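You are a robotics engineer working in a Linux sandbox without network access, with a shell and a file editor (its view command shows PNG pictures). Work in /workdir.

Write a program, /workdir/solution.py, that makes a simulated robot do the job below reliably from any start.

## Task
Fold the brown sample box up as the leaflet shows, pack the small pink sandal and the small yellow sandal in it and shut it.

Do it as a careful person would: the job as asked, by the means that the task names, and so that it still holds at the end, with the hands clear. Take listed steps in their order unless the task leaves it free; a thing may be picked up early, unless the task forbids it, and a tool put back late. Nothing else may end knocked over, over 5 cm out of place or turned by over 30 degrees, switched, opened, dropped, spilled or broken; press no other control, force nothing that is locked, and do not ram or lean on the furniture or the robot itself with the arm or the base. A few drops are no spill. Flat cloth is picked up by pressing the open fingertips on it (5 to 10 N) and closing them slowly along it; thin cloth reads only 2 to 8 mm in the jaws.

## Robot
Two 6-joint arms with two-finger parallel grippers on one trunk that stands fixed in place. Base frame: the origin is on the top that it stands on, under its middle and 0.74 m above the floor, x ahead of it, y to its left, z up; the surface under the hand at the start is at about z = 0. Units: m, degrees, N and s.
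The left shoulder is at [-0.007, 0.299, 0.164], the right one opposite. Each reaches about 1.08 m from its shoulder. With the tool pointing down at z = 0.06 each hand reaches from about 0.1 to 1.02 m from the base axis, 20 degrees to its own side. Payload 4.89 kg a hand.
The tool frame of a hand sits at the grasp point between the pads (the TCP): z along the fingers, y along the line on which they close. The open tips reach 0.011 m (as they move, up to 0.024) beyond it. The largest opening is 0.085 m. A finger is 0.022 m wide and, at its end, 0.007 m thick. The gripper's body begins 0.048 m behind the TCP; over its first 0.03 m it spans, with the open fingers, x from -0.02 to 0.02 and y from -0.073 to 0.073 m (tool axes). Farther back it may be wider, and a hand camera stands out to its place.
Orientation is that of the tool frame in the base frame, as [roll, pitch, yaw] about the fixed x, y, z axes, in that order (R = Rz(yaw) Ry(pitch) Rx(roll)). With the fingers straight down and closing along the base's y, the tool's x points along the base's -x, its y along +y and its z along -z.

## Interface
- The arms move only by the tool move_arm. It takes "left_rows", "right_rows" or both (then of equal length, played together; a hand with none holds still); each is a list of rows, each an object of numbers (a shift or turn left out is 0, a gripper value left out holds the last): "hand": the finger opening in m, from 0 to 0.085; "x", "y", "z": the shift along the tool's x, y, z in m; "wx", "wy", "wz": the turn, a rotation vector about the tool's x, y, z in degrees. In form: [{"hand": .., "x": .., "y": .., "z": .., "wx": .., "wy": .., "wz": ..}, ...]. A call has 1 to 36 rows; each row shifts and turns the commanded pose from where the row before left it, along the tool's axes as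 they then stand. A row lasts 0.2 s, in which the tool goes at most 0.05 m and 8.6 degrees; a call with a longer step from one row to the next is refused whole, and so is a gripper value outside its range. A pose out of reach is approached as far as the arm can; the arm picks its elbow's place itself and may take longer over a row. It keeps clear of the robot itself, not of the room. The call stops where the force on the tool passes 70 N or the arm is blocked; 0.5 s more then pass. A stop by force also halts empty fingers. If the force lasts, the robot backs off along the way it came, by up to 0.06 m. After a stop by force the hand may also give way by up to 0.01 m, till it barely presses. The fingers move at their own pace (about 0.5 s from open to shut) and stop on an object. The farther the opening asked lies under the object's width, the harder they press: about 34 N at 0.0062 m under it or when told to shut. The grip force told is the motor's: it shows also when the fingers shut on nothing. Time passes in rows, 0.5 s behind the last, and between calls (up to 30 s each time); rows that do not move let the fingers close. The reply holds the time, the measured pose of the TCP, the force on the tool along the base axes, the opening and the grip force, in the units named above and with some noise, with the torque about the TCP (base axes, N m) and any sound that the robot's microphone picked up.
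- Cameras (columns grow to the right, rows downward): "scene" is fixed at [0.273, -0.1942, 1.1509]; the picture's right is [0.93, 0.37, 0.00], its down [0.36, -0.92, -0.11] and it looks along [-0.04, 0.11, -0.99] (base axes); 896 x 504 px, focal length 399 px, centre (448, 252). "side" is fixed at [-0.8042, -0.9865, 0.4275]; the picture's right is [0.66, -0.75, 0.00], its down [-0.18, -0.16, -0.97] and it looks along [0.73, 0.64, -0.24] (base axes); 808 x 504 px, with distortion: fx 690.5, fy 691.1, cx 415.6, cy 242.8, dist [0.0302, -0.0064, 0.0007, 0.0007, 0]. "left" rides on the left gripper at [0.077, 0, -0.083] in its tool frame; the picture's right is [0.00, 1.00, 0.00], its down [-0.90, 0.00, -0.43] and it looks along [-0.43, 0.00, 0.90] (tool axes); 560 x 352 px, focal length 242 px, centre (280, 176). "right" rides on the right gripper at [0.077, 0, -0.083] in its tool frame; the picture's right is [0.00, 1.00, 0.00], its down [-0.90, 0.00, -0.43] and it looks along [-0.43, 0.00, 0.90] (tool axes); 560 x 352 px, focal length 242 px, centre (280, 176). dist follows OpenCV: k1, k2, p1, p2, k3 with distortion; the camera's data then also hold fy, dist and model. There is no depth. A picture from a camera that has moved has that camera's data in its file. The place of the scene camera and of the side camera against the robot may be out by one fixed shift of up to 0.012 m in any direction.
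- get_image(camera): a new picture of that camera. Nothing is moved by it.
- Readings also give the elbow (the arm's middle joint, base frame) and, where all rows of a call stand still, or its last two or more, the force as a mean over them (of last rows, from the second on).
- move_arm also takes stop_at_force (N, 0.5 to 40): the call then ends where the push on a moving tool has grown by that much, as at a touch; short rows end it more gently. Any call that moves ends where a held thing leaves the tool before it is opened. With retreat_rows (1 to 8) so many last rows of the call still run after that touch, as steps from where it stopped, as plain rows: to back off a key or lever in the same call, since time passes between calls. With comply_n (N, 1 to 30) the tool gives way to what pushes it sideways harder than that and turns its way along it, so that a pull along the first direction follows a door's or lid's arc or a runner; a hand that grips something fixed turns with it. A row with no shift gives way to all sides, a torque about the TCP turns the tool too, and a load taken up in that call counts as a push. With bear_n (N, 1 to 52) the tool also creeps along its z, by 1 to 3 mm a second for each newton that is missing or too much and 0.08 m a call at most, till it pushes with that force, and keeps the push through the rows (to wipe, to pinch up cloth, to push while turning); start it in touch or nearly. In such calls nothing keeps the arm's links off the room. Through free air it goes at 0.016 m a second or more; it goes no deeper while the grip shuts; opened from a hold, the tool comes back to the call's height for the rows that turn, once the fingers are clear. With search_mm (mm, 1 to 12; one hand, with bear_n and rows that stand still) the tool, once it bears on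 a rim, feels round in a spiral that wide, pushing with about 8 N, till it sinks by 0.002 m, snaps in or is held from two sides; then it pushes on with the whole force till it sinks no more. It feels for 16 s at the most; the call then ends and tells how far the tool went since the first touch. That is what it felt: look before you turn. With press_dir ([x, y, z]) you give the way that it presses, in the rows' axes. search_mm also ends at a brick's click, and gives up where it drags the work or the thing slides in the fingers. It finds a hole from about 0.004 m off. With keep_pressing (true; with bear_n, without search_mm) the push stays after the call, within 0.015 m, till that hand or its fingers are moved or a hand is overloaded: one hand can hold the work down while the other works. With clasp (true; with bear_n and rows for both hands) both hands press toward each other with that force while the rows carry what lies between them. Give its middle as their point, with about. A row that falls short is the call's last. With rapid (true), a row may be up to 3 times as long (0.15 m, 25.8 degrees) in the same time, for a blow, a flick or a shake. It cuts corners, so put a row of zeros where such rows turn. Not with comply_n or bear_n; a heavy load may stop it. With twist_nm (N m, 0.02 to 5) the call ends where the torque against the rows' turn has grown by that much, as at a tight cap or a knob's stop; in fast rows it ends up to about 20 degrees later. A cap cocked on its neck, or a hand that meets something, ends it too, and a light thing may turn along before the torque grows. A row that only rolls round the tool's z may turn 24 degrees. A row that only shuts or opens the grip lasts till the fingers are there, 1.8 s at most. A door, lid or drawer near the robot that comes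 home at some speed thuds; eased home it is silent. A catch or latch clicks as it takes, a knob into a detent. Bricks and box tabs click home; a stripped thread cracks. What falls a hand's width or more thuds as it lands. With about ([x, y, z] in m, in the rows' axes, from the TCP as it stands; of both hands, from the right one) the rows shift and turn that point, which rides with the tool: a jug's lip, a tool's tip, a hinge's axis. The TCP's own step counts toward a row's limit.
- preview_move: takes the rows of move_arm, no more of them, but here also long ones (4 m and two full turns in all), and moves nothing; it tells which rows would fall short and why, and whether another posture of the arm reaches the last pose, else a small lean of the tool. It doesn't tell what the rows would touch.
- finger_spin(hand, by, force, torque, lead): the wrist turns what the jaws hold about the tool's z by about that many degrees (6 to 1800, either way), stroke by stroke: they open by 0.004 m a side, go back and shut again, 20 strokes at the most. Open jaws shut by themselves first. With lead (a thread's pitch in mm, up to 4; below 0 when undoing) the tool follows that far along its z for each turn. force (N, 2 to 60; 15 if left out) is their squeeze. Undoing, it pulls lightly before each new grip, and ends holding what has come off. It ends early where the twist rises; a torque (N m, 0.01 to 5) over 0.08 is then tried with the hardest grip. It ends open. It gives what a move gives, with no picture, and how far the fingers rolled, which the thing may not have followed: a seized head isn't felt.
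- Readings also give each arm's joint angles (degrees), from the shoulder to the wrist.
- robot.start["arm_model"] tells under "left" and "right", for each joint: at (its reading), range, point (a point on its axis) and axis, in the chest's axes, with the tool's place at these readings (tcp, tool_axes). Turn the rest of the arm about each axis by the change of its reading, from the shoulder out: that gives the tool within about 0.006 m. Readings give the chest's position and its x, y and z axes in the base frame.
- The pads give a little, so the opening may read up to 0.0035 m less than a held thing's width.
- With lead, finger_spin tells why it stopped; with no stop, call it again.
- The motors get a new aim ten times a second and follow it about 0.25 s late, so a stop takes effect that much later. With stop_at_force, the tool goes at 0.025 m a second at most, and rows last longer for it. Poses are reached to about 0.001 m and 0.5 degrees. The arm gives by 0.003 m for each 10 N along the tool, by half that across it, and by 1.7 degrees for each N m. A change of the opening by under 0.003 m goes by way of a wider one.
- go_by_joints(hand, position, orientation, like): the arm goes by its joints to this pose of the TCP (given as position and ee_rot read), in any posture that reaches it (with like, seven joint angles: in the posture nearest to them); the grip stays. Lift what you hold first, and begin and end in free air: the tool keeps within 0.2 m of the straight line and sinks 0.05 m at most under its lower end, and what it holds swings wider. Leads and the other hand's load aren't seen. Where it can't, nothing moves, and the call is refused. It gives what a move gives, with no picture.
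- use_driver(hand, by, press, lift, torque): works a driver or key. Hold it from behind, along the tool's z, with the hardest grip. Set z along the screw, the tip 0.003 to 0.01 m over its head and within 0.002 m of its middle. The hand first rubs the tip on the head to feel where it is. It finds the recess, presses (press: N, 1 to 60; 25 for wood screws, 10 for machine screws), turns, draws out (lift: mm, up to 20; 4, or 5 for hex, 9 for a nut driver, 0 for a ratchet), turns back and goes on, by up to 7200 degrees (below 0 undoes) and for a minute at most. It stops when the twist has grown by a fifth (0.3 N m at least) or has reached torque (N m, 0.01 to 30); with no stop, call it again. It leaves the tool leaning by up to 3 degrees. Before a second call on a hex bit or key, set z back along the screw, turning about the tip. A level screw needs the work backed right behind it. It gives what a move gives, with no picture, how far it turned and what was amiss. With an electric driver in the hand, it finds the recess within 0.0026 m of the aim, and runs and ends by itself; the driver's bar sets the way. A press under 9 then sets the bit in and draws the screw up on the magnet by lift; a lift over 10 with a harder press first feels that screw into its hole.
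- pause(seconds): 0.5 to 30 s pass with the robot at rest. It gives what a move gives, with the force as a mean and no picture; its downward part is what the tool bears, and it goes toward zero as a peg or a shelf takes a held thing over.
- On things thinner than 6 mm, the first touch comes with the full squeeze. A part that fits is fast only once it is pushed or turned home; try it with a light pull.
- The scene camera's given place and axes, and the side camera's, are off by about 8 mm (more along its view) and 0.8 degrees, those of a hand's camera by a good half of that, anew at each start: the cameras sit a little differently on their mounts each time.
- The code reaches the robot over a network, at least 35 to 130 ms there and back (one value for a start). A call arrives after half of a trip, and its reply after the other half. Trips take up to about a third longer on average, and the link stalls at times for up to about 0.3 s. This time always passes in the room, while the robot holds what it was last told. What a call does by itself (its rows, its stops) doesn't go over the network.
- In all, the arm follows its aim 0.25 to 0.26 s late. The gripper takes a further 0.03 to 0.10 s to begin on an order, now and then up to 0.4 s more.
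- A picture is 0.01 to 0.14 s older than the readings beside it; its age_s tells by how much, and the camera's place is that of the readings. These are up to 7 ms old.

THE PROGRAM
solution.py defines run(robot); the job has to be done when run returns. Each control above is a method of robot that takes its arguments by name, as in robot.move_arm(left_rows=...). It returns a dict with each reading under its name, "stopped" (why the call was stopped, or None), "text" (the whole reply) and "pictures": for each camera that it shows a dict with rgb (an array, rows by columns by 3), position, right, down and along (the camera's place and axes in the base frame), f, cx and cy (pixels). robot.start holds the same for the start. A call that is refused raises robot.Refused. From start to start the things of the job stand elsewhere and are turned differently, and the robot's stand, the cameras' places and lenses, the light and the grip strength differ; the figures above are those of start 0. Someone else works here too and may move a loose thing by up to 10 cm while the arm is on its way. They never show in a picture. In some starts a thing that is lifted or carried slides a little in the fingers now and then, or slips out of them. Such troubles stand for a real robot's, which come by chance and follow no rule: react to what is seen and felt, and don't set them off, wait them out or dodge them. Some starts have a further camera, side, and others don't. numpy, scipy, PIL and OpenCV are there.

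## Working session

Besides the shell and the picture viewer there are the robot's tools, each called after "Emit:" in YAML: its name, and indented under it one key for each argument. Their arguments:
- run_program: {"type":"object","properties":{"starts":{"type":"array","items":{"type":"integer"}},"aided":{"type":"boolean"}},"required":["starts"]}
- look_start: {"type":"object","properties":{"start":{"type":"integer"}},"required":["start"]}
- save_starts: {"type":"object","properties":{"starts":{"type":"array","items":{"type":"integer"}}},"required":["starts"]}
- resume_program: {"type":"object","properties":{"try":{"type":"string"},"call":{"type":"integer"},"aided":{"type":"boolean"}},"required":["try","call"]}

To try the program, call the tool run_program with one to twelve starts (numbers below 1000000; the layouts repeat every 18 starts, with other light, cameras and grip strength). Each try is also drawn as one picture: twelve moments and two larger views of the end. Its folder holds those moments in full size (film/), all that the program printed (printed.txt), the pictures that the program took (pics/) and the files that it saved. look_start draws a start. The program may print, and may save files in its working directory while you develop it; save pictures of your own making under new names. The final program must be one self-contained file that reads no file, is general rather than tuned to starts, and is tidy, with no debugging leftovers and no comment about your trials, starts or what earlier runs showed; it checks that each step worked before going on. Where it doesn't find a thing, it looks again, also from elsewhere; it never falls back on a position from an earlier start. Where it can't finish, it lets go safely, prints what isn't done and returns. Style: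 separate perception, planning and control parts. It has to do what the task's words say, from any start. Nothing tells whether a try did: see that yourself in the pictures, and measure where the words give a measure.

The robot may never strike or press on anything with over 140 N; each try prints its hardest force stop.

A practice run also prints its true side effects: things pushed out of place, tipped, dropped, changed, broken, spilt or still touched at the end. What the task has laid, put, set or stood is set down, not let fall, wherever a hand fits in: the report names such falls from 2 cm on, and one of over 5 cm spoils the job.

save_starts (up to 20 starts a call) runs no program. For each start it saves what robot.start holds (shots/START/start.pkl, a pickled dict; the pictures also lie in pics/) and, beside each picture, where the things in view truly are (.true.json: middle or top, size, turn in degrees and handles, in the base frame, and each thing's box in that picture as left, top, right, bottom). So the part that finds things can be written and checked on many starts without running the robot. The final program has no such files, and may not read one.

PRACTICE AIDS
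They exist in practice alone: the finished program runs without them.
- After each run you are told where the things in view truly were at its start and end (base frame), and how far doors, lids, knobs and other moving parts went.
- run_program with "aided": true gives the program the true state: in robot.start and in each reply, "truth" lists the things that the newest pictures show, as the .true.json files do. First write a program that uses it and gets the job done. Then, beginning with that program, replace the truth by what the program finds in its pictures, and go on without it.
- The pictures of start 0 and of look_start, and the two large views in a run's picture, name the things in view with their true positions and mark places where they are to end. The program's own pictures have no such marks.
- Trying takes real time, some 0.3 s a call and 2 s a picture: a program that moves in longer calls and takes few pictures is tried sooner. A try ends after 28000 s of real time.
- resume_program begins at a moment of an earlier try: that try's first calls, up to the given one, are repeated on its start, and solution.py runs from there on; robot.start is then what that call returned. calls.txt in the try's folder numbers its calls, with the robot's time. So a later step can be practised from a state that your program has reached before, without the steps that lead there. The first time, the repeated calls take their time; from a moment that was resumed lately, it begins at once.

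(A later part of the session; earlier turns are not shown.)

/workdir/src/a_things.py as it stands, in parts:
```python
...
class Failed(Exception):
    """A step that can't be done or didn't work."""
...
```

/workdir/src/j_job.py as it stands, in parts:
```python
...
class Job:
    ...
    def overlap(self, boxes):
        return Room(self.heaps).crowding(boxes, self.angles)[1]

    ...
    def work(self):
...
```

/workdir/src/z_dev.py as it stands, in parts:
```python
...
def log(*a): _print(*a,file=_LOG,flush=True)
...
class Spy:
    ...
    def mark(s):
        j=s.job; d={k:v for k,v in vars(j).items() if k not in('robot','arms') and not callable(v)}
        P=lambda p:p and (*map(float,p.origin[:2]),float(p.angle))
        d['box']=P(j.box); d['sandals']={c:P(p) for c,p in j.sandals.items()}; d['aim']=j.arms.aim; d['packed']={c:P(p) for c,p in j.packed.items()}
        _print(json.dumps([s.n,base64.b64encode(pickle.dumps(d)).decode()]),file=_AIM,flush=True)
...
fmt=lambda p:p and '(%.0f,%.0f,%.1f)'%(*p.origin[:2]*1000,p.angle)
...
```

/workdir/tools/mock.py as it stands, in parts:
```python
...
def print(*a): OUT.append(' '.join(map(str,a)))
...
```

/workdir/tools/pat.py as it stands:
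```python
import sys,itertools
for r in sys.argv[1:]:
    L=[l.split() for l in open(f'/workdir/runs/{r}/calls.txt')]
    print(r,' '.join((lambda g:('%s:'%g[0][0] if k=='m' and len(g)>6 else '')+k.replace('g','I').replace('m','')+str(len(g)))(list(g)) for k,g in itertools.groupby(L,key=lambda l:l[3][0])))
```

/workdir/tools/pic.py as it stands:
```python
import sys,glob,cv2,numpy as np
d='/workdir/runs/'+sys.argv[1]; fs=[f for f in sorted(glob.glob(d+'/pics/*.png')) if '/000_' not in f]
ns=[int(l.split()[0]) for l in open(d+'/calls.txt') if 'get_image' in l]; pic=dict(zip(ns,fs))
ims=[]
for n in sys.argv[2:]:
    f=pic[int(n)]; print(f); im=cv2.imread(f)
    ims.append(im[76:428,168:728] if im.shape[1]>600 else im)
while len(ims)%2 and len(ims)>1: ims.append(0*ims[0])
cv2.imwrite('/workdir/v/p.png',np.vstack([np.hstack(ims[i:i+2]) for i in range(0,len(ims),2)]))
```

```bash
cd /workdir && python -c "
import cv2,numpy as np,glob
fs=sorted(glob.glob('runs/095_start60/pics/*_scene.png'))
print(len(fs),[f.split('/')[-1][:3] for f in fs])
sel=fs[0:1]+fs[4:4+19]
ims=[]
for f in sel:
    im=cv2.imread(f)[60:340,300:620].copy()
    cv2.putText(im,f.split('/')[-1][:3],(5,20),0,0.7,(0,0,255),2)
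    ims.append(im)
cv2.imwrite('v/a.png',np.vstack([np.hstack(ims[i:i+5]) for i in range(0,20,5)]))
"; python tools/pat.py 095_start60 | head -30
```

```text
46 ['000', '001', '013', '025', '028', '047', '056', '061', '070', '074', '083', '090', '109', '115', '119', '129', '147', '153', '167', '174', '188', '193', '207', '211', '221', '228', '242', '247', '278', '283', '292', '308', '313', '331', '335', '344', '362', '366', '375', '388', '391', '406', '409', '424', '429', '447']
095_start60 I3 2 I1 1 I1 1 I2 3 I1 1 I1 1 I2 1 I2 1 I1 26:9 I1 1 I3 5 I3 1 I3 5 I3 1 I3 5 I3 3 I3 78:13 I3 1 I2 2 I3 6 I3 111:13 I3 2 I3 132:10 I3 3 I3 151:10 I3 2 I3 169:10 I3 1 I3 6 I3 2 I2 199:12 I3 2 I3 219:26 I3 2 I3 6 I3 262:13 I3 2 I3 283:15 I3 1 I3 6 I3 314:15 I3 1 I3 6 I3 345:10 I6 1 I1 363:9 I7 1 I1 381:9 I4 2 I3 399:14 p1 I3
```

View /workdir/v/a.png

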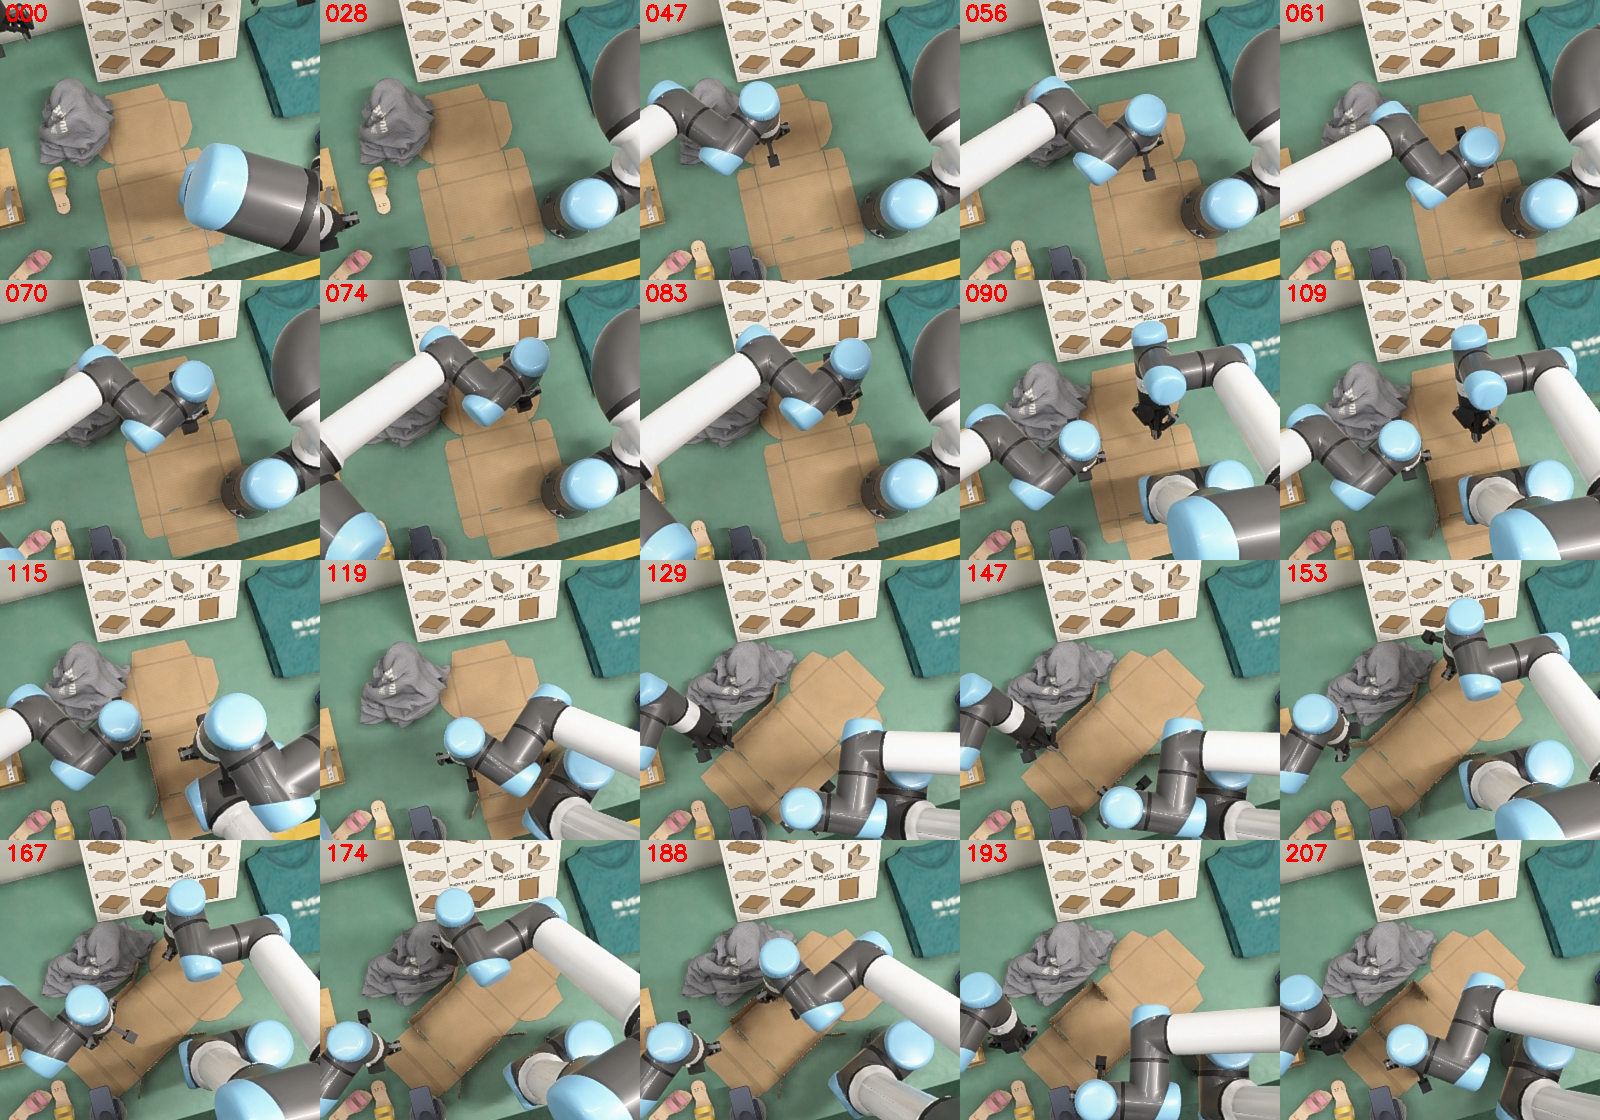

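```bash
cd /workdir && ls -d runs/*start6 runs/*start24 runs/*start42 runs/*start13 runs/*start31 runs/*start49 runs/*start67; cat tools/jobof.py; cat tools/b.sh; cat exp/all.py; cat src/z_dev.py; python tools/pic.py 095_start60 48 57 62 71 75 84 91 92 110 111 120 121
```

```text
runs/030_start13
runs/063_start13
runs/063_start6
runs/068_start24
runs/069_start13
runs/069_start24
runs/072_start24
runs/086_start31
runs/087_start42
runs/087_start49
runs/095_start67
exec(open('/workdir/tools/looks.py').read())
class J(Job):
    def __init__(s): pass
def job_of(run,k):
    st=state(run,k); j=J(); vars(j).update(st); j.box=Place(*j.box); j.sandals={c:Place(*p) for c,p in j.sandals.items()}; j.packed={c:Place(*p) for c,p in j.packed.items()}; return j
#!/bin/bash
# b.sh exp.py [run call]
cd /workdir; cat src/[a-y]_*.py src/z_dev.py $1 > solution.py
python3 - $2 $3 >> solution.py <<'Q'
import sys,json,glob
r=None
if len(sys.argv)>2:
    for f in glob.glob('runs/%s*/**/aims.txt'%sys.argv[1],recursive=True):
        for l in open(f):
            j=json.loads(l)
            if j[0]==int(sys.argv[2]): r=j
    assert r
print('RESUME=',r)
Q
python3 -m py_compile solution.py; date
def main(spy,job): job.work()


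import time, pickle, json, sys, base64, traceback
np.set_printoptions(suppress=True,linewidth=200)
_AIM=open('aims.txt','w'); _LOG=open('log.txt','w')
def log(*a): _print(*a,file=_LOG,flush=True)
_print=print; _T0=time.time(); LIMIT=2400
def print(*a): log('PRINT',*a); _print(*a)
SHORT={'front':'fw','top':'wt','inner':'iw','back':'bw','lid':'lid','flap':'lf'}
for _s,_n in ((1,'l'),(-1,'r')): SHORT.update({('side',_s):_n+'s',('wing',_s):_n+'lw',('ear',_s,1):_n+'fe',('ear',_s,-1):_n+'be'})
class Spy:
    def __init__(s,robot):
        s.job=None; s.r=robot; s.start=robot.start; s.n=0; s.T={}; s.take(robot.start); s.Refused=robot.Refused; s.t=0; s.last=''
    def mark(s):
        j=s.job; d={k:v for k,v in vars(j).items() if k not in('robot','arms') and not callable(v)}
        P=lambda p:p and (*map(float,p.origin[:2]),float(p.angle))
        d['box']=P(j.box); d['sandals']={c:P(p) for c,p in j.sandals.items()}; d['aim']=j.arms.aim; d['packed']={c:P(p) for c,p in j.packed.items()}
        _print(json.dumps([s.n,base64.b64encode(pickle.dumps(d)).decode()]),file=_AIM,flush=True)
    def take(s,rep):
        if 'truth' in rep: s.T.update({t['name'].replace('brown sample box','').strip() or 'box':t for t in rep['truth']})
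        s.t=rep.get('time',getattr(s,'t',0))
    def __getattr__(s,k):
        def f(**kw):
            if time.time()-_T0>LIMIT: raise TimeoutError('WATCHDOG')
            t0=time.time(); rep=getattr(s.r,k)(**kw); t0=time.time()-t0
            if k!='preview_move': s.n+=1
            s.take(rep)
            if k=='move_arm':
                who=[fr for fr in traceback.extract_stack() if fr.name not in('f','send','move','must','grip','settle','push','bear_down')][-1]
                nt=[l[:170] for l in rep['text'].split('\n') if l and not re.match(r'(time|left_|right_|chest|left joints|right joints)',l) and 'stops so far' not in l]
                h=[h for h in HANDS if h+'_rows' in kw][0]; B=s.job.box or Place(0,0,0); A=angles(s); old=set(s.last.split()); s.last=A; x=s.T.get('box')
                log(' #%d'%s.n,who.name,h[0],len(kw[h+'_rows']),(B.local(np.array(rep[h+'_position']))*1000).round().astype(int),'F',(np.array(rep[h+'_contact_force'])@B.axes).round(1 if who.name=='raise_panel' else 0).astype(float if who.name=='raise_panel' else int),'w%.1f'%(rep[h+'_gripper_width']*1000),
                    x and (B.local(np.array(x['centre']))[:2]*1000).round().astype(int),x and round(wrap(x['yaw']+180-B.angle)),x and x['tilt'] or '',' '.join(a for a in A.split() if a not in old),'SLOW%.0f'%t0 if t0>6+len(kw[h+'_rows']) else '',*nt)
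            return rep
        return f
def true_angles(spy): return {(''.join(w[0] for w in k.split()) if ' ' in k else k):v['now'] for k,v in spy.T.items() if 'now' in v}
def angles(spy): return ' '.join('%s=%.0f'%(k,v) for k,v in sorted(true_angles(spy).items()) if abs(v)>0.7)+''.join(' shirt=%.0f,%.0f'%tuple(2*round(500*x) for x in t['centre'][:2]) for k,t in spy.T.items() if k=='grey t-shirt')
def true_box(spy):
    T=spy.T; b=T['box']; az=b['yaw']+180; B=Place(*b['centre'][:2],az); d=[]
    for k,t in T.items():
        if k in('lid flap','inner wall','lid') and 'pivot' in t and t['pivot'][2]<0.006:
            l=B.local(np.array(t['pivot'])); d.append((l[1],l[0]))
    if d:
        d=np.array(d); az-=math.degrees((d[:,0]*d[:,1]).sum()/(d[:,0]**2).sum())
    return Place(*b['centre'][:2],az)
def true_sandal(spy,c):
    t=spy.T.get('small %s sandal'%c); return t and Place(*t['centre'][:2],t['yaw'])
fmt=lambda p:p and '(%.0f,%.0f,%.1f)'%(*p.origin[:2]*1000,p.angle)
dif=lambda a,b:a and b and '[%.1f %.1f %.1f]'%(*b.local(a.origin)[:2]*1000,wrap(a.angle-b.angle))
def begin(robot):
    spy=Spy(robot); job=spy.job=Job(spy); G=globals()
    if RESUME:
        spy.n=RESUME[0]; d=pickle.loads(base64.b64decode(RESUME[1])); job.arms.aim=d.pop('aim'); vars(job).update(d)
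        job.box=job.box and Place(*job.box); job.sandals={c:Place(*p) for c,p in job.sandals.items()}; job.packed={c:Place(*job.packed[c]) if isinstance(job.packed,dict) else Place(*job.box.local(job.sandals[c].origin)[:2],job.sandals.pop(c).angle-job.box.angle) for c in job.packed}
    def wrapf(name,after):
        old=G[name]
        def new(*a,**k):
            t=time.time(); r=old(*a,**k); after(r,time.time()-t,*a); return r
        G[name]=new
    def seen(f,t,*a):
        A=true_angles(spy)
        log('FIT #%d t%.0f'%(spy.n,spy.t),fmt(f.box),'box' in spy.T and dif(f.box,true_box(spy)),f.agreed,f.denied,(f.spread[:3]*(1000,1000,1)).round(1),'' if f.sound else 'UNSOUND',
            ' '.join('%s=%.0f/%.0f'%(SHORT[c],v,A.get(SHORT[c],999)) for c,v in f.angles.items() if abs(v)>2 or abs(A.get(SHORT[c],0))>2).replace('/999',''),'%.1fs'%t)
    wrapf('track_box',seen)
    wrapf('plan_pair',lambda r,t,*a:log('pair',round(r[0],3),r[1] and (r[1][0],int(r[1][1]),int(r[1][2])),'%.1fs'%t))
    wrapf('plan_transfer',lambda r,t,*a:log('transfer',round(r[0],3),r[1] and (r[1][0],*r[1][1],fmt(r[1][2][1])),'%.1fs'%t))
    wrapf('plan_legs',lambda r,t,*a:(t>2 or r is None) and log('legs',r and [h for h,p in r],'%.1fs'%t))
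    def ss(r,t,views,c,low,high):
        T=true_sandal(spy,c)
        if high[0]-low[0]<0.2 or (r and T and not r.near(T,0.012,10)): log('sandal',c,fmt(r),dif(r,T),T and (spy.T['small %s sandal'%c]['centre'][2],spy.T['small %s sandal'%c]['tilt']))
    wrapf('search_sandal',ss)
    old=job.persist
    def persist(what,done,action,*a):
        def act():
            log('STEP',what,'#%d t%.0f'%(spy.n,spy.t),time.strftime('%X'),fmt(job.box),'box' in spy.T and dif(job.box,true_box(spy))); spy.mark(); action()
        old(what,done,act,*a)
    job.persist=persist
    return spy,job
def run(robot):
    spy,job=begin(robot)
    try: main(spy,job)
    except Exception as e: log('EXC',repr(e)[:300],[(f.name,f.lineno) for f in traceback.extract_tb(e.__traceback__)])
    spy.mark(); log('END #%d t%.0f'%(spy.n,spy.t),time.strftime('%X'),angles(spy))Traceback (most recent call last):
  File "/workdir/tools/pic.py", line 6, in <module>
    f=pic[int(n)]; print(f); im=cv2.imread(f)
      ~~~^^^^^^^^
KeyError: 48
```

View /workdir/v/p.png

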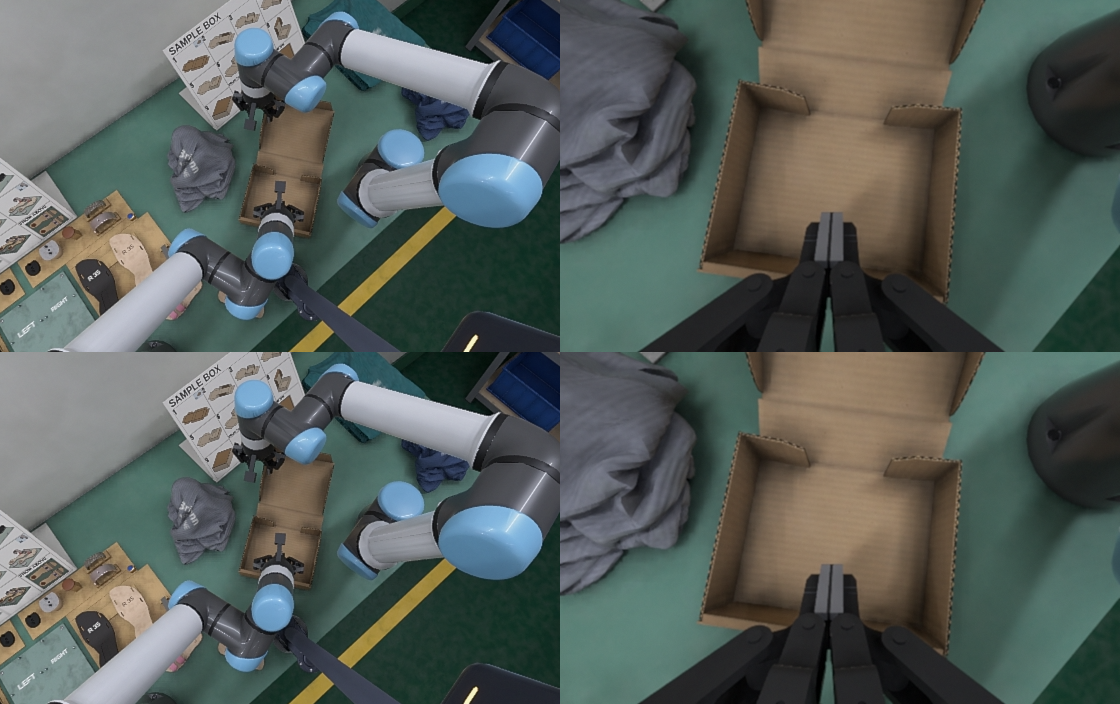

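```bash
cd /workdir && cat > tools/mont.py <<'E'
import cv2,numpy as np,glob,sys
run=sys.argv[1]; cols=int(sys.argv[2]); ims=[]
for n in sys.argv[3:]:
    f=glob.glob('runs/%s/pics/%03d_*.png'%(run,int(n)))[0]
    im=cv2.imread(f)
    im=cv2.resize(im[40:392,170:730],(560,352)) if 'scene' in f else im
    cv2.putText(im,f.split('/')[-1][:-4],(5,20),0,0.7,(0,0,255),2); ims.append(im)
while len(ims)%cols: ims.append(ims[0]*0)
cv2.imwrite('v/p.png',np.vstack([np.hstack(ims[i:i+cols]) for i in range(0,len(ims),cols)]))
E
python tools/mont.py 095_start60 3 7 9 12 19 21 24 48 57 62 ; grep -n "STEP\|FIT\|drag\|carry\|shirt" runs/087_start42/log.txt | head -50 | cut -c1-220
```

```text
1:STEP find the box #0 t0 14:23:50 None None
2: #4 reach l 12 [299 300 299] F [ 0  0 -1] w0.1 [ 142 -188] 88  shirt=430,-20 
12:STEP pull the blank clear #23 t45 14:24:24 (142,-187,88.3) [1.5 0.0 0.1]
19: #29 carry_sandal l 5 [ 268 -132  149] F [ 0 -1 -1] w53.4 [-1  0] 0   
21: #31 carry_sandal l 5 [303 113  43] F [ 0 -1  0] w53.4 [-1  0] 0   
22: #32 carry_sandal l 3 [302 113  24] F [0 0 0] w53.4 [-1  0] 0   
27:FIT #39 t76 (142,-188,88.0) [0.4 -0.1 -0.2] 161 7 [0.4 0.8 0.2]   0.3s
31: #43 drag l 29 [ -58 -113   27] F [ 5 -3 13] w0.2 [-78  48] -2  llw=1 rlw=1 shirt=420,-32 SLOW96
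32: #44 drag l 5 [  16 -160  141] F [ 1 -1  1] w0.2 [-2  1] -2   
33:FIT #47 t88 (91,-264,86.4) [-0.9 0.2 3.8] 210 1 [0.5 0.6 0.2]   0.2s
34:STEP fold the left side up #47 t88 14:26:35 (91,-264,86.4) [-0.9 0.2 3.8]
40:FIT #51 t96 (90,-263,86.5) [-0.0 0.9 3.9] 185 0 [0.4 0.4 0.1]   0.2s
44: #55 drag l 10 [  -1 -151   27] F [ 2  5 13] w0.2 [ -1 -28] 0   
45: #56 drag l 5 [  -2 -126  139] F [1 1 0] w0.2 [-2 -2] 0   
46:FIT #59 t103 (118,-266,86.5) [0.4 0.3 4.5] 187 0 [0.4 0.4 0.1]   0.2s
50:FIT #64 t114 (118,-265,86.3) [1.4 0.2 0.1] 196 4 [0.5 0.4 0.2]   0.2s
66:FIT #82 t140 (119,-265,86.4) [1.1 0.1 0.2] 221 7 [0.5 0.3 0.1]  ls=85/85 lfe=-39/-38 lbe=-37/-38 0.7s
67:STEP fold the right side up #82 t140 14:27:32 (119,-265,86.4) [1.1 0.1 0.2]
71:FIT #87 t151 (120,-265,86.6) [0.8 -0.8 0.3] 157 0 [0.9 0.9 0.2]  ls=84/85 lfe=-39/-38 lbe=-37/-38 0.2s
72: #88 carry r 2 [116 -30  52] F [0 0 0] w70.7 [-1  1] -1   
73: #89 carry r 5 [102 -29  50] F [0 0 0] w2.8 [0 0] 0  ls=90 
74: #90 carry r 10 [101 -30  51] F [0 1 0] w2.8 [ 0 -1] 0   
75: #91 carry r 6 [116 -30 121] F [ 0  0 -1] w69.8 [ 0 -1] 0  ls=85 shirt=422,-32 
79:FIT #96 t168 (201,-137,28.2) [-0.1 -1.3 -17.3] 295 7 [0.3 0.4 0.1]  ls=86/85 lfe=-37/-38 lbe=-37/-38 0.2s
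93:FIT #112 t194 (203,-136,28.9) [-0.3 -0.4 -16.3] 332 6 [0.3 0.4 0.1]  ls=84/85 lfe=-38/-38 lbe=-37/-38 rs=87/87 rfe=-37/-40 rbe=-40/-40 0.9s
94:STEP turn an ear in #112 t194 14:28:30 (203,-136,28.9) [-0.3 -0.4 -16.3]
99:FIT #117 t208 (203,-135,29.2) [0.2 1.1 0.4] 293 4 [0.3 0.3 0.1]  ls=86/85 lfe=-37/-38 lbe=-37/-38 rs=87/87 rfe=-38/-40 rbe=-40/-40 0.3s
110:FIT #130 t228 (203,-136,29.1) [0.6 0.2 0.3] 258 5 [0.3 0.5 0.1]  ls=86/84 lfe=92/88 lbe=-37/-38 rs=86/86 rfe=-38/-40 rbe=-42/-40 1.0s
111:STEP turn an ear in #130 t228 14:28:57 (203,-136,29.1) [0.6 0.2 0.3]
117:FIT #136 t247 (203,-135,29.0) [0.4 1.0 0.1] 230 12 [0.4 0.5 0.1]  ls=85/84 lfe=92/88 lbe=-37/-38 rs=87/86 rfe=-40/-40 rbe=-40/-40 0.3s
128:FIT #149 t271 (204,-133,29.3) [1.0 2.4 0.5] 198 5 [0.4 0.5 0.1]  ls=86/86 lfe=92/88 lbe=95/94 rs=87/86 rfe=-41/-40 rbe=-39/-39 1.1s
129:STEP turn an ear in #149 t271 14:29:32 (204,-133,29.3) [1.0 2.4 0.5]
134:FIT #154 t280 (204,-134,29.4) [1.1 2.2 0.6] 224 1 [0.4 0.5 0.2]  ls=85/86 lfe=92/88 lbe=95/94 rs=86/86 rfe=-40/-39 rbe=-39/-39 0.4s
145:FIT #167 t301 (203,-134,28.9) [1.1 1.7 -0.0] 252 4 [0.3 0.4 0.1]  ls=86/86 lfe=92/88 lbe=95/94 rs=86/86 rfe=91/89 rbe=-39/-39 1.1s
146:STEP turn an ear in #167 t301 14:30:03 (203,-134,28.9) [1.1 1.7 -0.0]
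149:FIT #171 t307 (203,-134,28.8) [0.9 1.9 -0.1] 226 0 [0.4 0.5 0.2]  ls=86/86 lfe=91/88 lbe=95/94 rs=85/86 rfe=91/89 rbe=-39/-39 0.4s
150: #172 carry r 2 [-116   30   52] F [ 0 -1  0] w69.8 [-1 -2] 0   
151: #173 carry r 5 [-101   30   50] F [0 0 0] w2.9 [ 0 -2] 0  rs=90 
152: #174 carry r 6 [-101   31   51] F [ 0  0 -1] w2.9 [0 0] 0   
153: #175 carry r 6 [-116   30  121] F [ 0  0 -1] w70.1 [1 0] 0  rs=87 
157:FIT #180 t325 (160,-129,-3.7) [-1.4 0.8 0.2] 162 21 [0.6 0.4 0.2]  ls=85/86 lfe=91/88 lbe=95/94 rs=86/87 rfe=91/89 rbe=-40/-39 0.3s
168:FIT #193 t350 (163,-128,-4.2) [0.2 2.6 -0.1] 226 13 [0.3 0.5 0.1]  ls=87/85 lfe=91/88 lbe=95/94 rs=86/86 rfe=91/89 rbe=78/93 1.3s
169:STEP roll the front wall in #193 t350 14:30:45 (163,-128,-4.2) [0.2 2.6 -0.1]
174:FIT #198 t363 (163,-131,-4.3) [-0.1 0.1 0.0] 229 13 [0.2 0.4 0.1]  ls=89/85 lfe=90/88 lbe=95/94 rs=84/86 rfe=91/89 rbe=78/93 0.3s
207:FIT #233 t422 (166,-134,-3.9) [0.4 1.8 0.8] 249 0 [0.3 0.2 0.1]  fw=91/90 wt=85/83 iw=95/96 ls=90/89 lfe=90/90 lbe=94/94 rs=89/89 rfe=91/90 rbe=78/93 2.5s
208:STEP fold the left wing #233 t422 14:31:51 (166,-134,-3.9) [0.4 1.8 0.8]
212:FIT #238 t433 (163,-134,-3.6) [-1.9 2.0 1.1] 235 8 [0.3 0.7 0.1]  fw=92/90 wt=85/83 iw=95/96 ls=89/89 lfe=90/90 lbe=94/94 rs=89/89 rfe=91/90 rbe=78/93 0.3s
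213: #239 carry l 2 [119  -2  50] F [0 1 0] w71.0 [ 2 -2] 0   
214: #240 carry l 5 [103  -1  50] F [ 0  0 -1] w2.6 [ 1 -2] 0  ls=90 
215: #241 carry l 8 [101  -1  51] F [0 0 1] w2.6 [-1 -2] 0   
```

View /workdir/v/p.png

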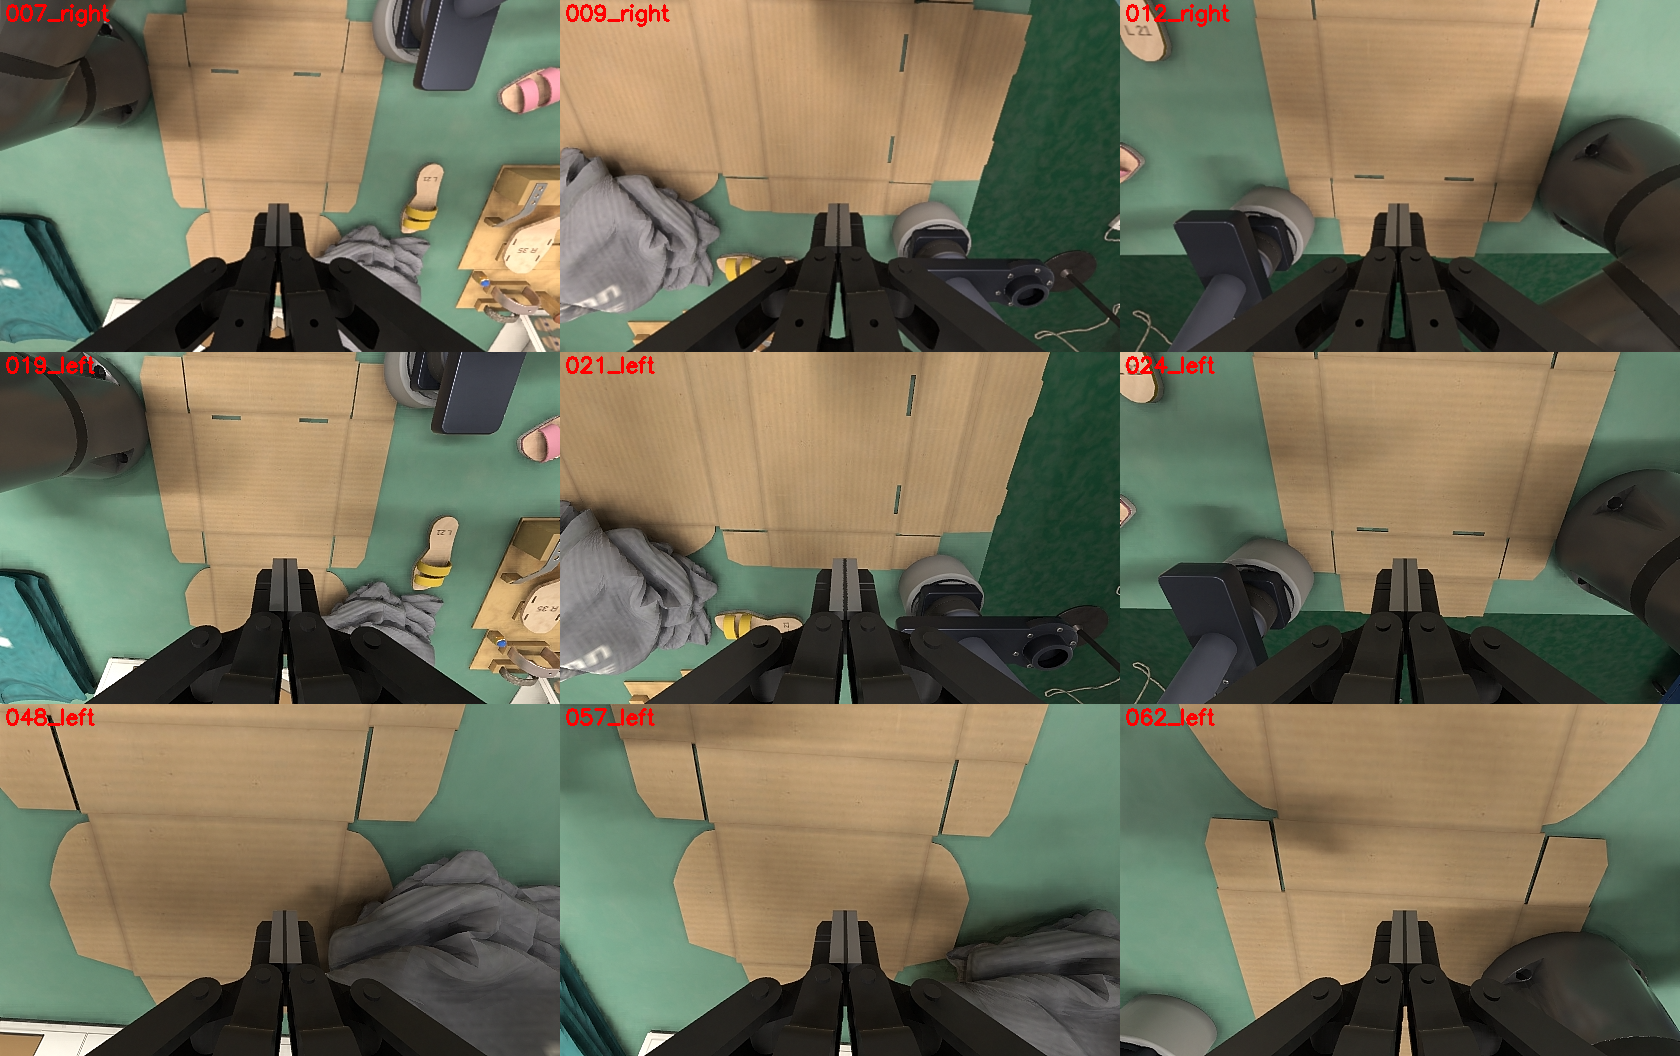

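```bash
cd /workdir && cat > exp/sides.py <<'E'
def main(spy,job):
    old=job.persist
    def p(what,*a):
        if what=="turn an ear in": raise Failed('stop')
        old(what,*a)
    job.persist=p
    od=job.drag
    def d(goal):
        log('DRAG',fmt(job.box),'->',fmt(goal),'overlap',job.overlap([job.box,goal]).round(3)); spy.mark(); od(goal)
    job.drag=d
    job.work()
E
tools/b.sh exp/sides.py; cat src/a_vision.py | sed -n '/def find_heaps/,/^def [a-z_]*(.*$/p' | head -90; cat src/e_fold.py | sed -n 1,130p
```

```text
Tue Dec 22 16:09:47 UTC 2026
def find_heaps(views, box, sandals):
    """Domes (two ends, radius) over whatever else stands on the table ahead of the robot."""
    cell = 0.01
    grid = grid_over((0.17, -0.72), (46, 110), cell)

    def open_to(view, height):
        ground = view.position + (grid + height * UP - view.position) * view.position[2] / (view.position[2] - height)
        known = [(off_blank(box, ground) < cell) & (view.sample(view.card, ground) > 0.5)]
        known += [(np.abs(sandal.local(ground)) < (0.08, 0.04, 1)).all(-1) for sandal in sandals]
        return np.any(known, 0) | (view.sample(view.green * (view.red > -0.6), ground) > 0.5)

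    free = np.all([np.any([open_to(view, height) for view in views], 0) for height in (0.0, 0.04)], 0)
    patches, _ = ndimage.label(free)
    depth = cell * (ndimage.distance_transform_edt(patches != np.argmax(np.bincount(patches[free]))) - 0.5)
    left, domes = depth.copy(), []
    while left.max() > 0.012 and len(domes) < 60:
        spot = np.unravel_index(np.argmax(left), left.shape)
        top = min(0.6 * depth[spot], 0.15 - depth[spot])
        domes.append((grid[spot] + min(0.0, top) * UP, grid[spot] + top * UP, depth[spot]))
        left[np.linalg.norm(grid - grid[spot], axis=-1) + depth < 1.1 * depth[spot] + 0.014] = 0
    return domes


# ----------------------------------------------------------------------------------------------
# Planning: the folds
# ----------------------------------------------------------------------------------------------

SIDE_FOLD, EAR_FOLD, WING_FOLD, FLAP_FOLD = 174, 165, 178, 120
EAR_GRIP, GUIDE_V, FLAP_REST, TUCK_GAP = (0.053, 0.034), 0.0745, 62, 23.5
FINGER, LEDGE, RAKE = 0.0065, (0.0145, 0.009), -4


class Crease:
    """A crease that lies on the table, with the panel that hangs on it."""

    def __init__(self, middle, out, reach):
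        self.middle, self.out, self.reach = middle + CARD / 2 * UP, out, reach
        self.along = cross(UP, out)

    def ray(self, angle):
        return cosd(angle) * self.out + sind(angle) * UP

    def point(self, angle, radius, along=0.0):
        return self.middle + along * self.along + radius * self.ray(angle)

    def grasp(self, angle, along, camera, opening, radius=0.05):
        return self.point(angle, radius, along), frame(-self.ray(angle), camera * self.along), opening


def side_crease(box, side):
    return Crease(box.at(side * HALF_U, 0), side * box.u, WALL + 0.0005)


def behind(angle):
    """Where upright closed fingertips stand from the spot that they touch on a panel at that angle."""
    share = np.interp(angle, (115, 150), (1, 0))
    return FINGER + share * (LEDGE[0] - FINGER), -share * LEDGE[1]


class Stroke:
    """Closed fingertips on a flat panel: they push on its edge while it rises, then on its back."""

    def __init__(self, crease, along, yaw, lean):
        self.crease, self.along, self.lean = crease, along, lean
        self.axes = pointing_down(azimuth(crease.out) + yaw)
        self.start = self.at(crease.reach + FINGER + 0.009, 0.006, RAKE)

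    def at(self, out, up, lean=0.0, along=None):
        """The fingertips that far out from the crease and over the table."""
        crease = self.crease
        tip = crease.point(0, out, self.along if along is None else along) + (up - CARD / 2) * UP
        return tip_pose(tip, turn(crease.along, lean) @ self.axes)

    def prise(self, radius, depth):
        """The arc on which friction takes the edge along."""
        return [self.at(radius * cosd(angle) + FINGER, radius * sind(angle) - depth, RAKE)
                for angle in (3, 7, 13, 20, 28, 36, 44, 52, 60, 68)]

    def pose(self, angle):
        reach = self.crease.reach
        if angle <= 90:
            return self.at(reach * cosd(angle) + LEDGE[0] - 0.002, max(0.002, reach * sind(angle) - 0.019))
        out, up = behind(angle)
        return self.at((reach - 0.008) * cosd(angle) + out - 0.002, (reach - 0.008) * sind(angle) + up,
                       self.lean * np.interp(angle, (90, 135), (0, 1)),
                       np.interp(angle, (90, 150), (self.along, np.clip(self.along, -0.055, 0.055))))

    def arc(self, first, last, size):
        return [self.pose(angle) for angle in steps(first, last, size)]


def strokes(crease, places, last):
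    """The ways to fold a flat panel over; places tells, for each place along its edge, the ways to pin the card."""
    for along, holds in places.items():
        for lean in (0, 25):
            for yaw in (90, -90):
                stroke = Stroke(crease, along, yaw, lean)
                yield lean * 2e-4, [raised(stroke.start, 0.085), stroke.start] + stroke.arc(45, last, 45), holds, stroke


def side_strokes(box, side, last):
    crease = side_crease(box, side)
    return strokes(crease, {along: pins([crease.point(0, -depth, along) + CARD / 2 * UP for depth in (0.12, 0.15, 0.18)])
                            for along in (0.0, -0.04, 0.04, -0.07, 0.07)}, last)


def wing_strokes(box, side, last):
    holds = pins([box.at(-side * u, v, CARD) for u in (0.02, 0.06) for v in (-0.175, -0.23, -0.28)])
    holds += pins([box.at(-side * u, -0.12, CARD) for u in (-0.02, 0.02)], 0.004)
    return strokes(Crease(box.at(side * WING_U, -0.2425), side * box.u, WING), dict.fromkeys((0.0, 0.025, -0.025), holds), last)


def flap_strokes(box, last):
    holds = pins([box.at(u, v, CARD) for u in (0.0, 0.05, -0.05) for v in (-0.165, -0.195)])
    return strokes(Crease(box.at(0, FLAP_V), -box.v, FLAP), dict.fromkeys((0.0, 0.03, -0.03, 0.055, -0.055), holds), last)


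def ear_twists(box, side, end, first):
    """An ear is grasped from above and turned round its upright crease, lifted a little where it passes the flat wall's edge."""
    corner, out = box.at(side * HALF_U, end * EAR_V, EAR_GRIP[1]), side * box.u
    holds = pins([box.at(u, v, CARD) for u, v in ((0, 0.18), (0.08, 0.19), (-0.08, 0.19), (-side * 0.04, -end * 0.03),
                                                  (0, -0.18), (0.08, -0.22), (0.12, -0.25), (0.07, -0.335))])
    for lean in (0, 15, -15):
        for camera in (1, -1):
            path = []
            for angle in (first, *steps(first, EAR_FOLD, 20)):
                ray = cosd(angle) * end * box.v - sind(angle) * out
                lift = bool(path) * np.interp(angle, (30, 70), (5, 0))
                axes = frame(-cosd(lean - lift) * UP - sind(lean - lift) * ray, camera * ray)
                radius = EAR_GRIP[0] - 0.01 * sind(lean) - EAR_GRIP[1] * sind(lift)
                path.append(tip_pose(corner + radius * ray + EAR_GRIP[0] * sind(lift) * UP, axes))
            yield abs(lean) * 2e-4, [backed(opened(path[0], 0.035), 0.06), *path[::2], path[-1]], holds, path


class FrontStroke(Stroke):
    """Leaning fingertips get under the inner wall, so that it takes the front wall up with it; then they lay it level."""

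    def pose(self, angle):
        front, length = np.interp(angle, (50, 145), (0, 90)), INNER_V - 0.002 - HALF_V
        lean, reach = self.lean * np.interp(angle, (15, 65, 145, 170), (0, 1, 1, 0)), self.crease.reach
        if angle + lean <= 90:
            radius, out, up = reach, LEDGE[0] - 0.002, -0.019
        else:
            radius, out, up = np.interp(angle, (65, 130, 145, 176), (reach - 0.01, 0.031, 0.033, 0.04)), *behind(angle + lean)
        height = CARD + length * sind(front) + radius * sind(angle) - out * sind(lean) + up * cosd(lean)
        return self.at(length * (cosd(front) - 1) + radius * cosd(angle) + out * cosd(lean) + up * sind(lean),
                       max(0.002 + FINGER * sind(lean), height), lean)

    def jaws(self, *stations):
        """The poses for stations (out, up, opening, lean) of the inner fingertip, with out counted from the box's middle."""
        poses = [(self.at(out - INNER_V + 0.002, up, lean), opening, lean) for out, up, opening, lean in stations]
        return [tip_pose(position + tip_reach(0) * axes[:, 2] + opening / 2 * self.crease.ray(-lean), axes, opening)
```

Emit:
run_program:
  starts: [60,67]
  aided: true

```text
start 60: the program ran to its end; ended at 234 s after 133 calls; force stops 1, the hardest at 70 N; side effects: work shirt was pushed out of place; picture: runs/096_start60/film.png
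truly, at the start (base frame, m): brown sample box middle [0.142, -0.188, 0.002], turned -92.0 degrees; small pink sandal middle [0.073, 0.209, 0.015], turned -63.0 degrees; brown sample box inside top [0.144, -0.188, 0.003], turned -92.0 degrees; small yellow sandal middle [0.262, 0.076, 0.015], turned -1.0 degrees; grey t-shirt middle [0.43, -0.019, 0.048]; jewel stud middle [0.438, 0.234, 0.022], turned 0.0 degrees; box leaflet middle [0.627, -0.326, 0.133], turned -95.0 degrees; folded teal t-shirt middle [0.467, -0.724, 0.029], turned -89.0 degrees; low glitter strap middle [0.524, 0.302, 0.025], turned 0.0 degrees; tall silver strap middle [0.47, 0.302, 0.034], turned 0.0 degrees; brown sample box left lid wing middle [0.376, -0.075, 0.003], turned to 0.0 degrees (shut 90.0, open 0.0); folded teal t-shirt middle [0.484, -0.719, 0.009], turned -91.0 degrees; brown sample box lid flap middle [0.474, -0.198, 0.005], turned to -0.0 degrees (shut 90.0, open 0.0); brown sample box right lid wing middle [0.368, -0.315, 0.003], turned to -0.0 degrees (shut 90.0, open 0.0); padded heel pin middle [0.498, 0.386, 0.033], turned 0.0 degrees; bent shank middle [0.257, 0.212, 0.035], turned 0.0 degrees
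truly, at the end (base frame, m): brown sample box middle [0.204, -0.134, 0.002], turned -151.0 degrees; small pink sandal middle [0.073, 0.209, 0.015], turned -63.0 degrees; brown sample box inside top [0.205, -0.135, 0.003], turned -151.0 degrees; small yellow sandal middle [0.059, 0.121, 0.015], turned -180.0 degrees; brown sample box left front ear middle [0.26, 0.017, 0.03], turned to -39.1 degrees (shut 90.0, open 0.0); brown sample box right front ear middle [0.047, -0.099, 0.029], turned to -39.3 degrees (shut 90.0, open 0.0); brown sample box left side middle [0.295, -0.085, 0.031], turned to 87.0 degrees (shut 90.0, open 0.0); brown sample box right side middle [0.114, -0.183, 0.031], turned to 86.3 degrees (shut 90.0, open 0.0); brown sample box front wall middle [0.149, -0.032, 0.002], turned to 0.1 degrees (shut 90.0, open 0.0); brown sample box wall top middle [0.134, -0.004, 0.002], turned to -0.0 degrees (shut 90.0, open 0.0); brown sample box inner wall middle [0.118, 0.024, 0.002], turned to -0.0 degrees (shut 90.0, open 0.0); brown sample box right back ear middle [0.148, -0.285, 0.029], turned to -39.3 degrees (shut 90.0, open 0.0); brown sample box left back ear middle [0.361, -0.171, 0.03], turned to -33.8 degrees (shut 90.0, open 0.0); grey t-shirt middle [0.425, -0.095, 0.035]; bent shank middle [0.257, 0.212, 0.035], turned 0.0 degrees; brown sample box back wall middle [0.26, -0.236, 0.002], turned to 0.0 degrees (shut 90.0, open 0.0)
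truly, parts that move: brown sample box left lid wing turns from 90 (shut) to 0 (open) degrees: 0 at the start, 0 to 2 on the way, 1.6 at the end; brown sample box lid flap turns from 90 (shut) to 0 (open) degrees: -0 at the start, -0 to 2 on the way, 1 at the end; brown sample box right lid wing turns from 90 (shut) to 0 (open) degrees: -0 at the start, -0 to 0.8 on the way, 0.8 at the end; brown sample box front wall turns from 90 (shut) to 0 (open) degrees: -0 at the start, -0 to 0.1 on the way, 0.1 at the end; brown sample box left side turns from 90 (shut) to 0 (open) degrees: -0 at the start, -0 to 161.9 on the way, 87 at the end; brown sample box back wall turns from 90 (shut) to 0 (open) degrees: 0.5 at the start, -0.1 to 0.5 on the way, 0 at the end; brown sample box wall top turns from 90 (shut) to 0 (open) degrees: 0 at the start, 0 to 0 on the way, -0 at the end; brown sample box left front ear turns from 90 (shut) to 0 (open) degrees: -0 at the start, -78.9 to 0.3 on the way, -39.1 at the end

start 67: the program ran to its end; ended at 82 s after 52 calls; force stops 0; side effects: none; picture: runs/096_start67/film.png
truly, at the start (base frame, m): brown sample box middle [0.231, -0.195, 0.002], turned -179.0 degrees; small pink sandal middle [0.104, 0.17, 0.015], turned -73.0 degrees; brown sample box inside top [0.231, -0.197, 0.004], turned -179.0 degrees; small yellow sandal middle [0.133, 0.05, 0.015], turned 0.0 degrees; grey t-shirt middle [0.43, -0.019, 0.048]; brown sample box left lid wing middle [0.354, -0.424, 0.002], turned to -0.0 degrees (shut 90.0, open 0.0); brown sample box left front ear middle [0.36, -0.081, 0.003], turned to 0.4 degrees (shut 90.0, open 0.0); brown sample box left side middle [0.362, -0.194, 0.002], turned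 to 0.0 degrees (shut 90.0, open 0.0); box leaflet middle [0.627, -0.297, 0.133], turned -85.0 degrees; folded teal t-shirt middle [0.467, -0.724, 0.029], turned -89.0 degrees; brown sample box left back ear middle [0.363, -0.306, 0.002], turned to 0.2 degrees (shut 90.0, open 0.0); brown sample box lid flap middle [0.235, -0.528, 0.002], turned to -0.0 degrees (shut 90.0, open 0.0); folded teal t-shirt middle [0.484, -0.719, 0.009], turned -91.0 degrees; brown sample box lid middle [0.234, -0.422, 0.002], turned to 0.1 degrees (shut 90.0, open 0.0); brown sample box wall top middle [0.229, -0.047, 0.003], turned to 0.1 degrees (shut 90.0, open 0.0); brown sample box inner wall middle [0.229, -0.015, 0.003], turned to 0.0 degrees (shut 90.0, open 0.0)
truly, at the end (base frame, m): brown sample box middle [0.231, -0.195, 0.002], turned -179.0 degrees; small pink sandal middle [0.104, 0.17, 0.015], turned -73.0 degrees; brown sample box inside top [0.231, -0.197, 0.003], turned -179.0 degrees; small yellow sandal middle [0.224, 0.14, 0.015], turned -180.0 degrees; bent shank middle [0.257, 0.212, 0.035], turned 0.0 degrees; brown sample box inner wall middle [0.229, -0.015, 0.003], turned to 0.0 degrees (shut 90.0, open 0.0); right footbed middle [0.311, 0.294, 0.033], turned 0.0 degrees; brown sample box wall top middle [0.229, -0.047, 0.003], turned to 0.1 degrees (shut 90.0, open 0.0); brown sample box front wall middle [0.23, -0.08, 0.003], turned to 0.3 degrees (shut 90.0, open 0.0); brown sample box right front ear middle [0.099, -0.084, 0.002], turned to -0.0 degrees (shut 90.0, open 0.0); jewel stud middle [0.438, 0.234, 0.022], turned 0.0 degrees; right slotted sole middle [0.311, 0.405, 0.033], turned 0.0 degrees; grey t-shirt middle [0.43, -0.019, 0.048]; tall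 silver strap middle [0.47, 0.302, 0.034], turned 0.0 degrees; brown sample box left front ear middle [0.36, -0.081, 0.003], turned to 0.4 degrees (shut 90.0, open 0.0); padded heel pin middle [0.498, 0.386, 0.033], turned 0.0 degrees
truly, parts that move: brown sample box left lid wing turns from 90 (shut) to 0 (open) degrees: -0 at the start, -0 to -0 on the way, -0 at the end; brown sample box left front ear turns from 90 (shut) to 0 (open) degrees: 0.4 at the start, 0.4 to 0.4 on the way, 0.4 at the end; brown sample box left side turns from 90 (shut) to 0 (open) degrees: 0 at the start, 0 to 0 on the way, 0 at the end; brown sample box left back ear turns from 90 (shut) to 0 (open) degrees: 0.2 at the start, 0.2 to 0.2 on the way, 0.2 at the end; brown sample box lid flap turns from 90 (shut) to 0 (open) degrees: -0 at the start, -0 to -0 on the way, -0 at the end; brown sample box lid turns from 90 (shut) to 0 (open) degrees: 0.1 at the start, 0.1 to 0.1 on the way, 0.1 at the end; brown sample box wall top turns from 90 (shut) to 0 (open) degrees: 0.1 at the start, 0.1 to 0.1 on the way, 0.1 at the end; brown sample box inner wall turns from 90 (shut) to 0 (open) degrees: 0 at the start, 0 to 0 on the way, 0 at the end
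Trouble with the step 'pull the blank clear': no room to slide the blank
Trouble with the step 'pull the blank clear': no room to slide the blank
Trouble with the step 'pull the blank clear': no room to slide the blank
Trouble with the step 'pull the blank clear': no room to slide the blank
Trouble with the step 'pull the blank clear': no room to slide the blank
```

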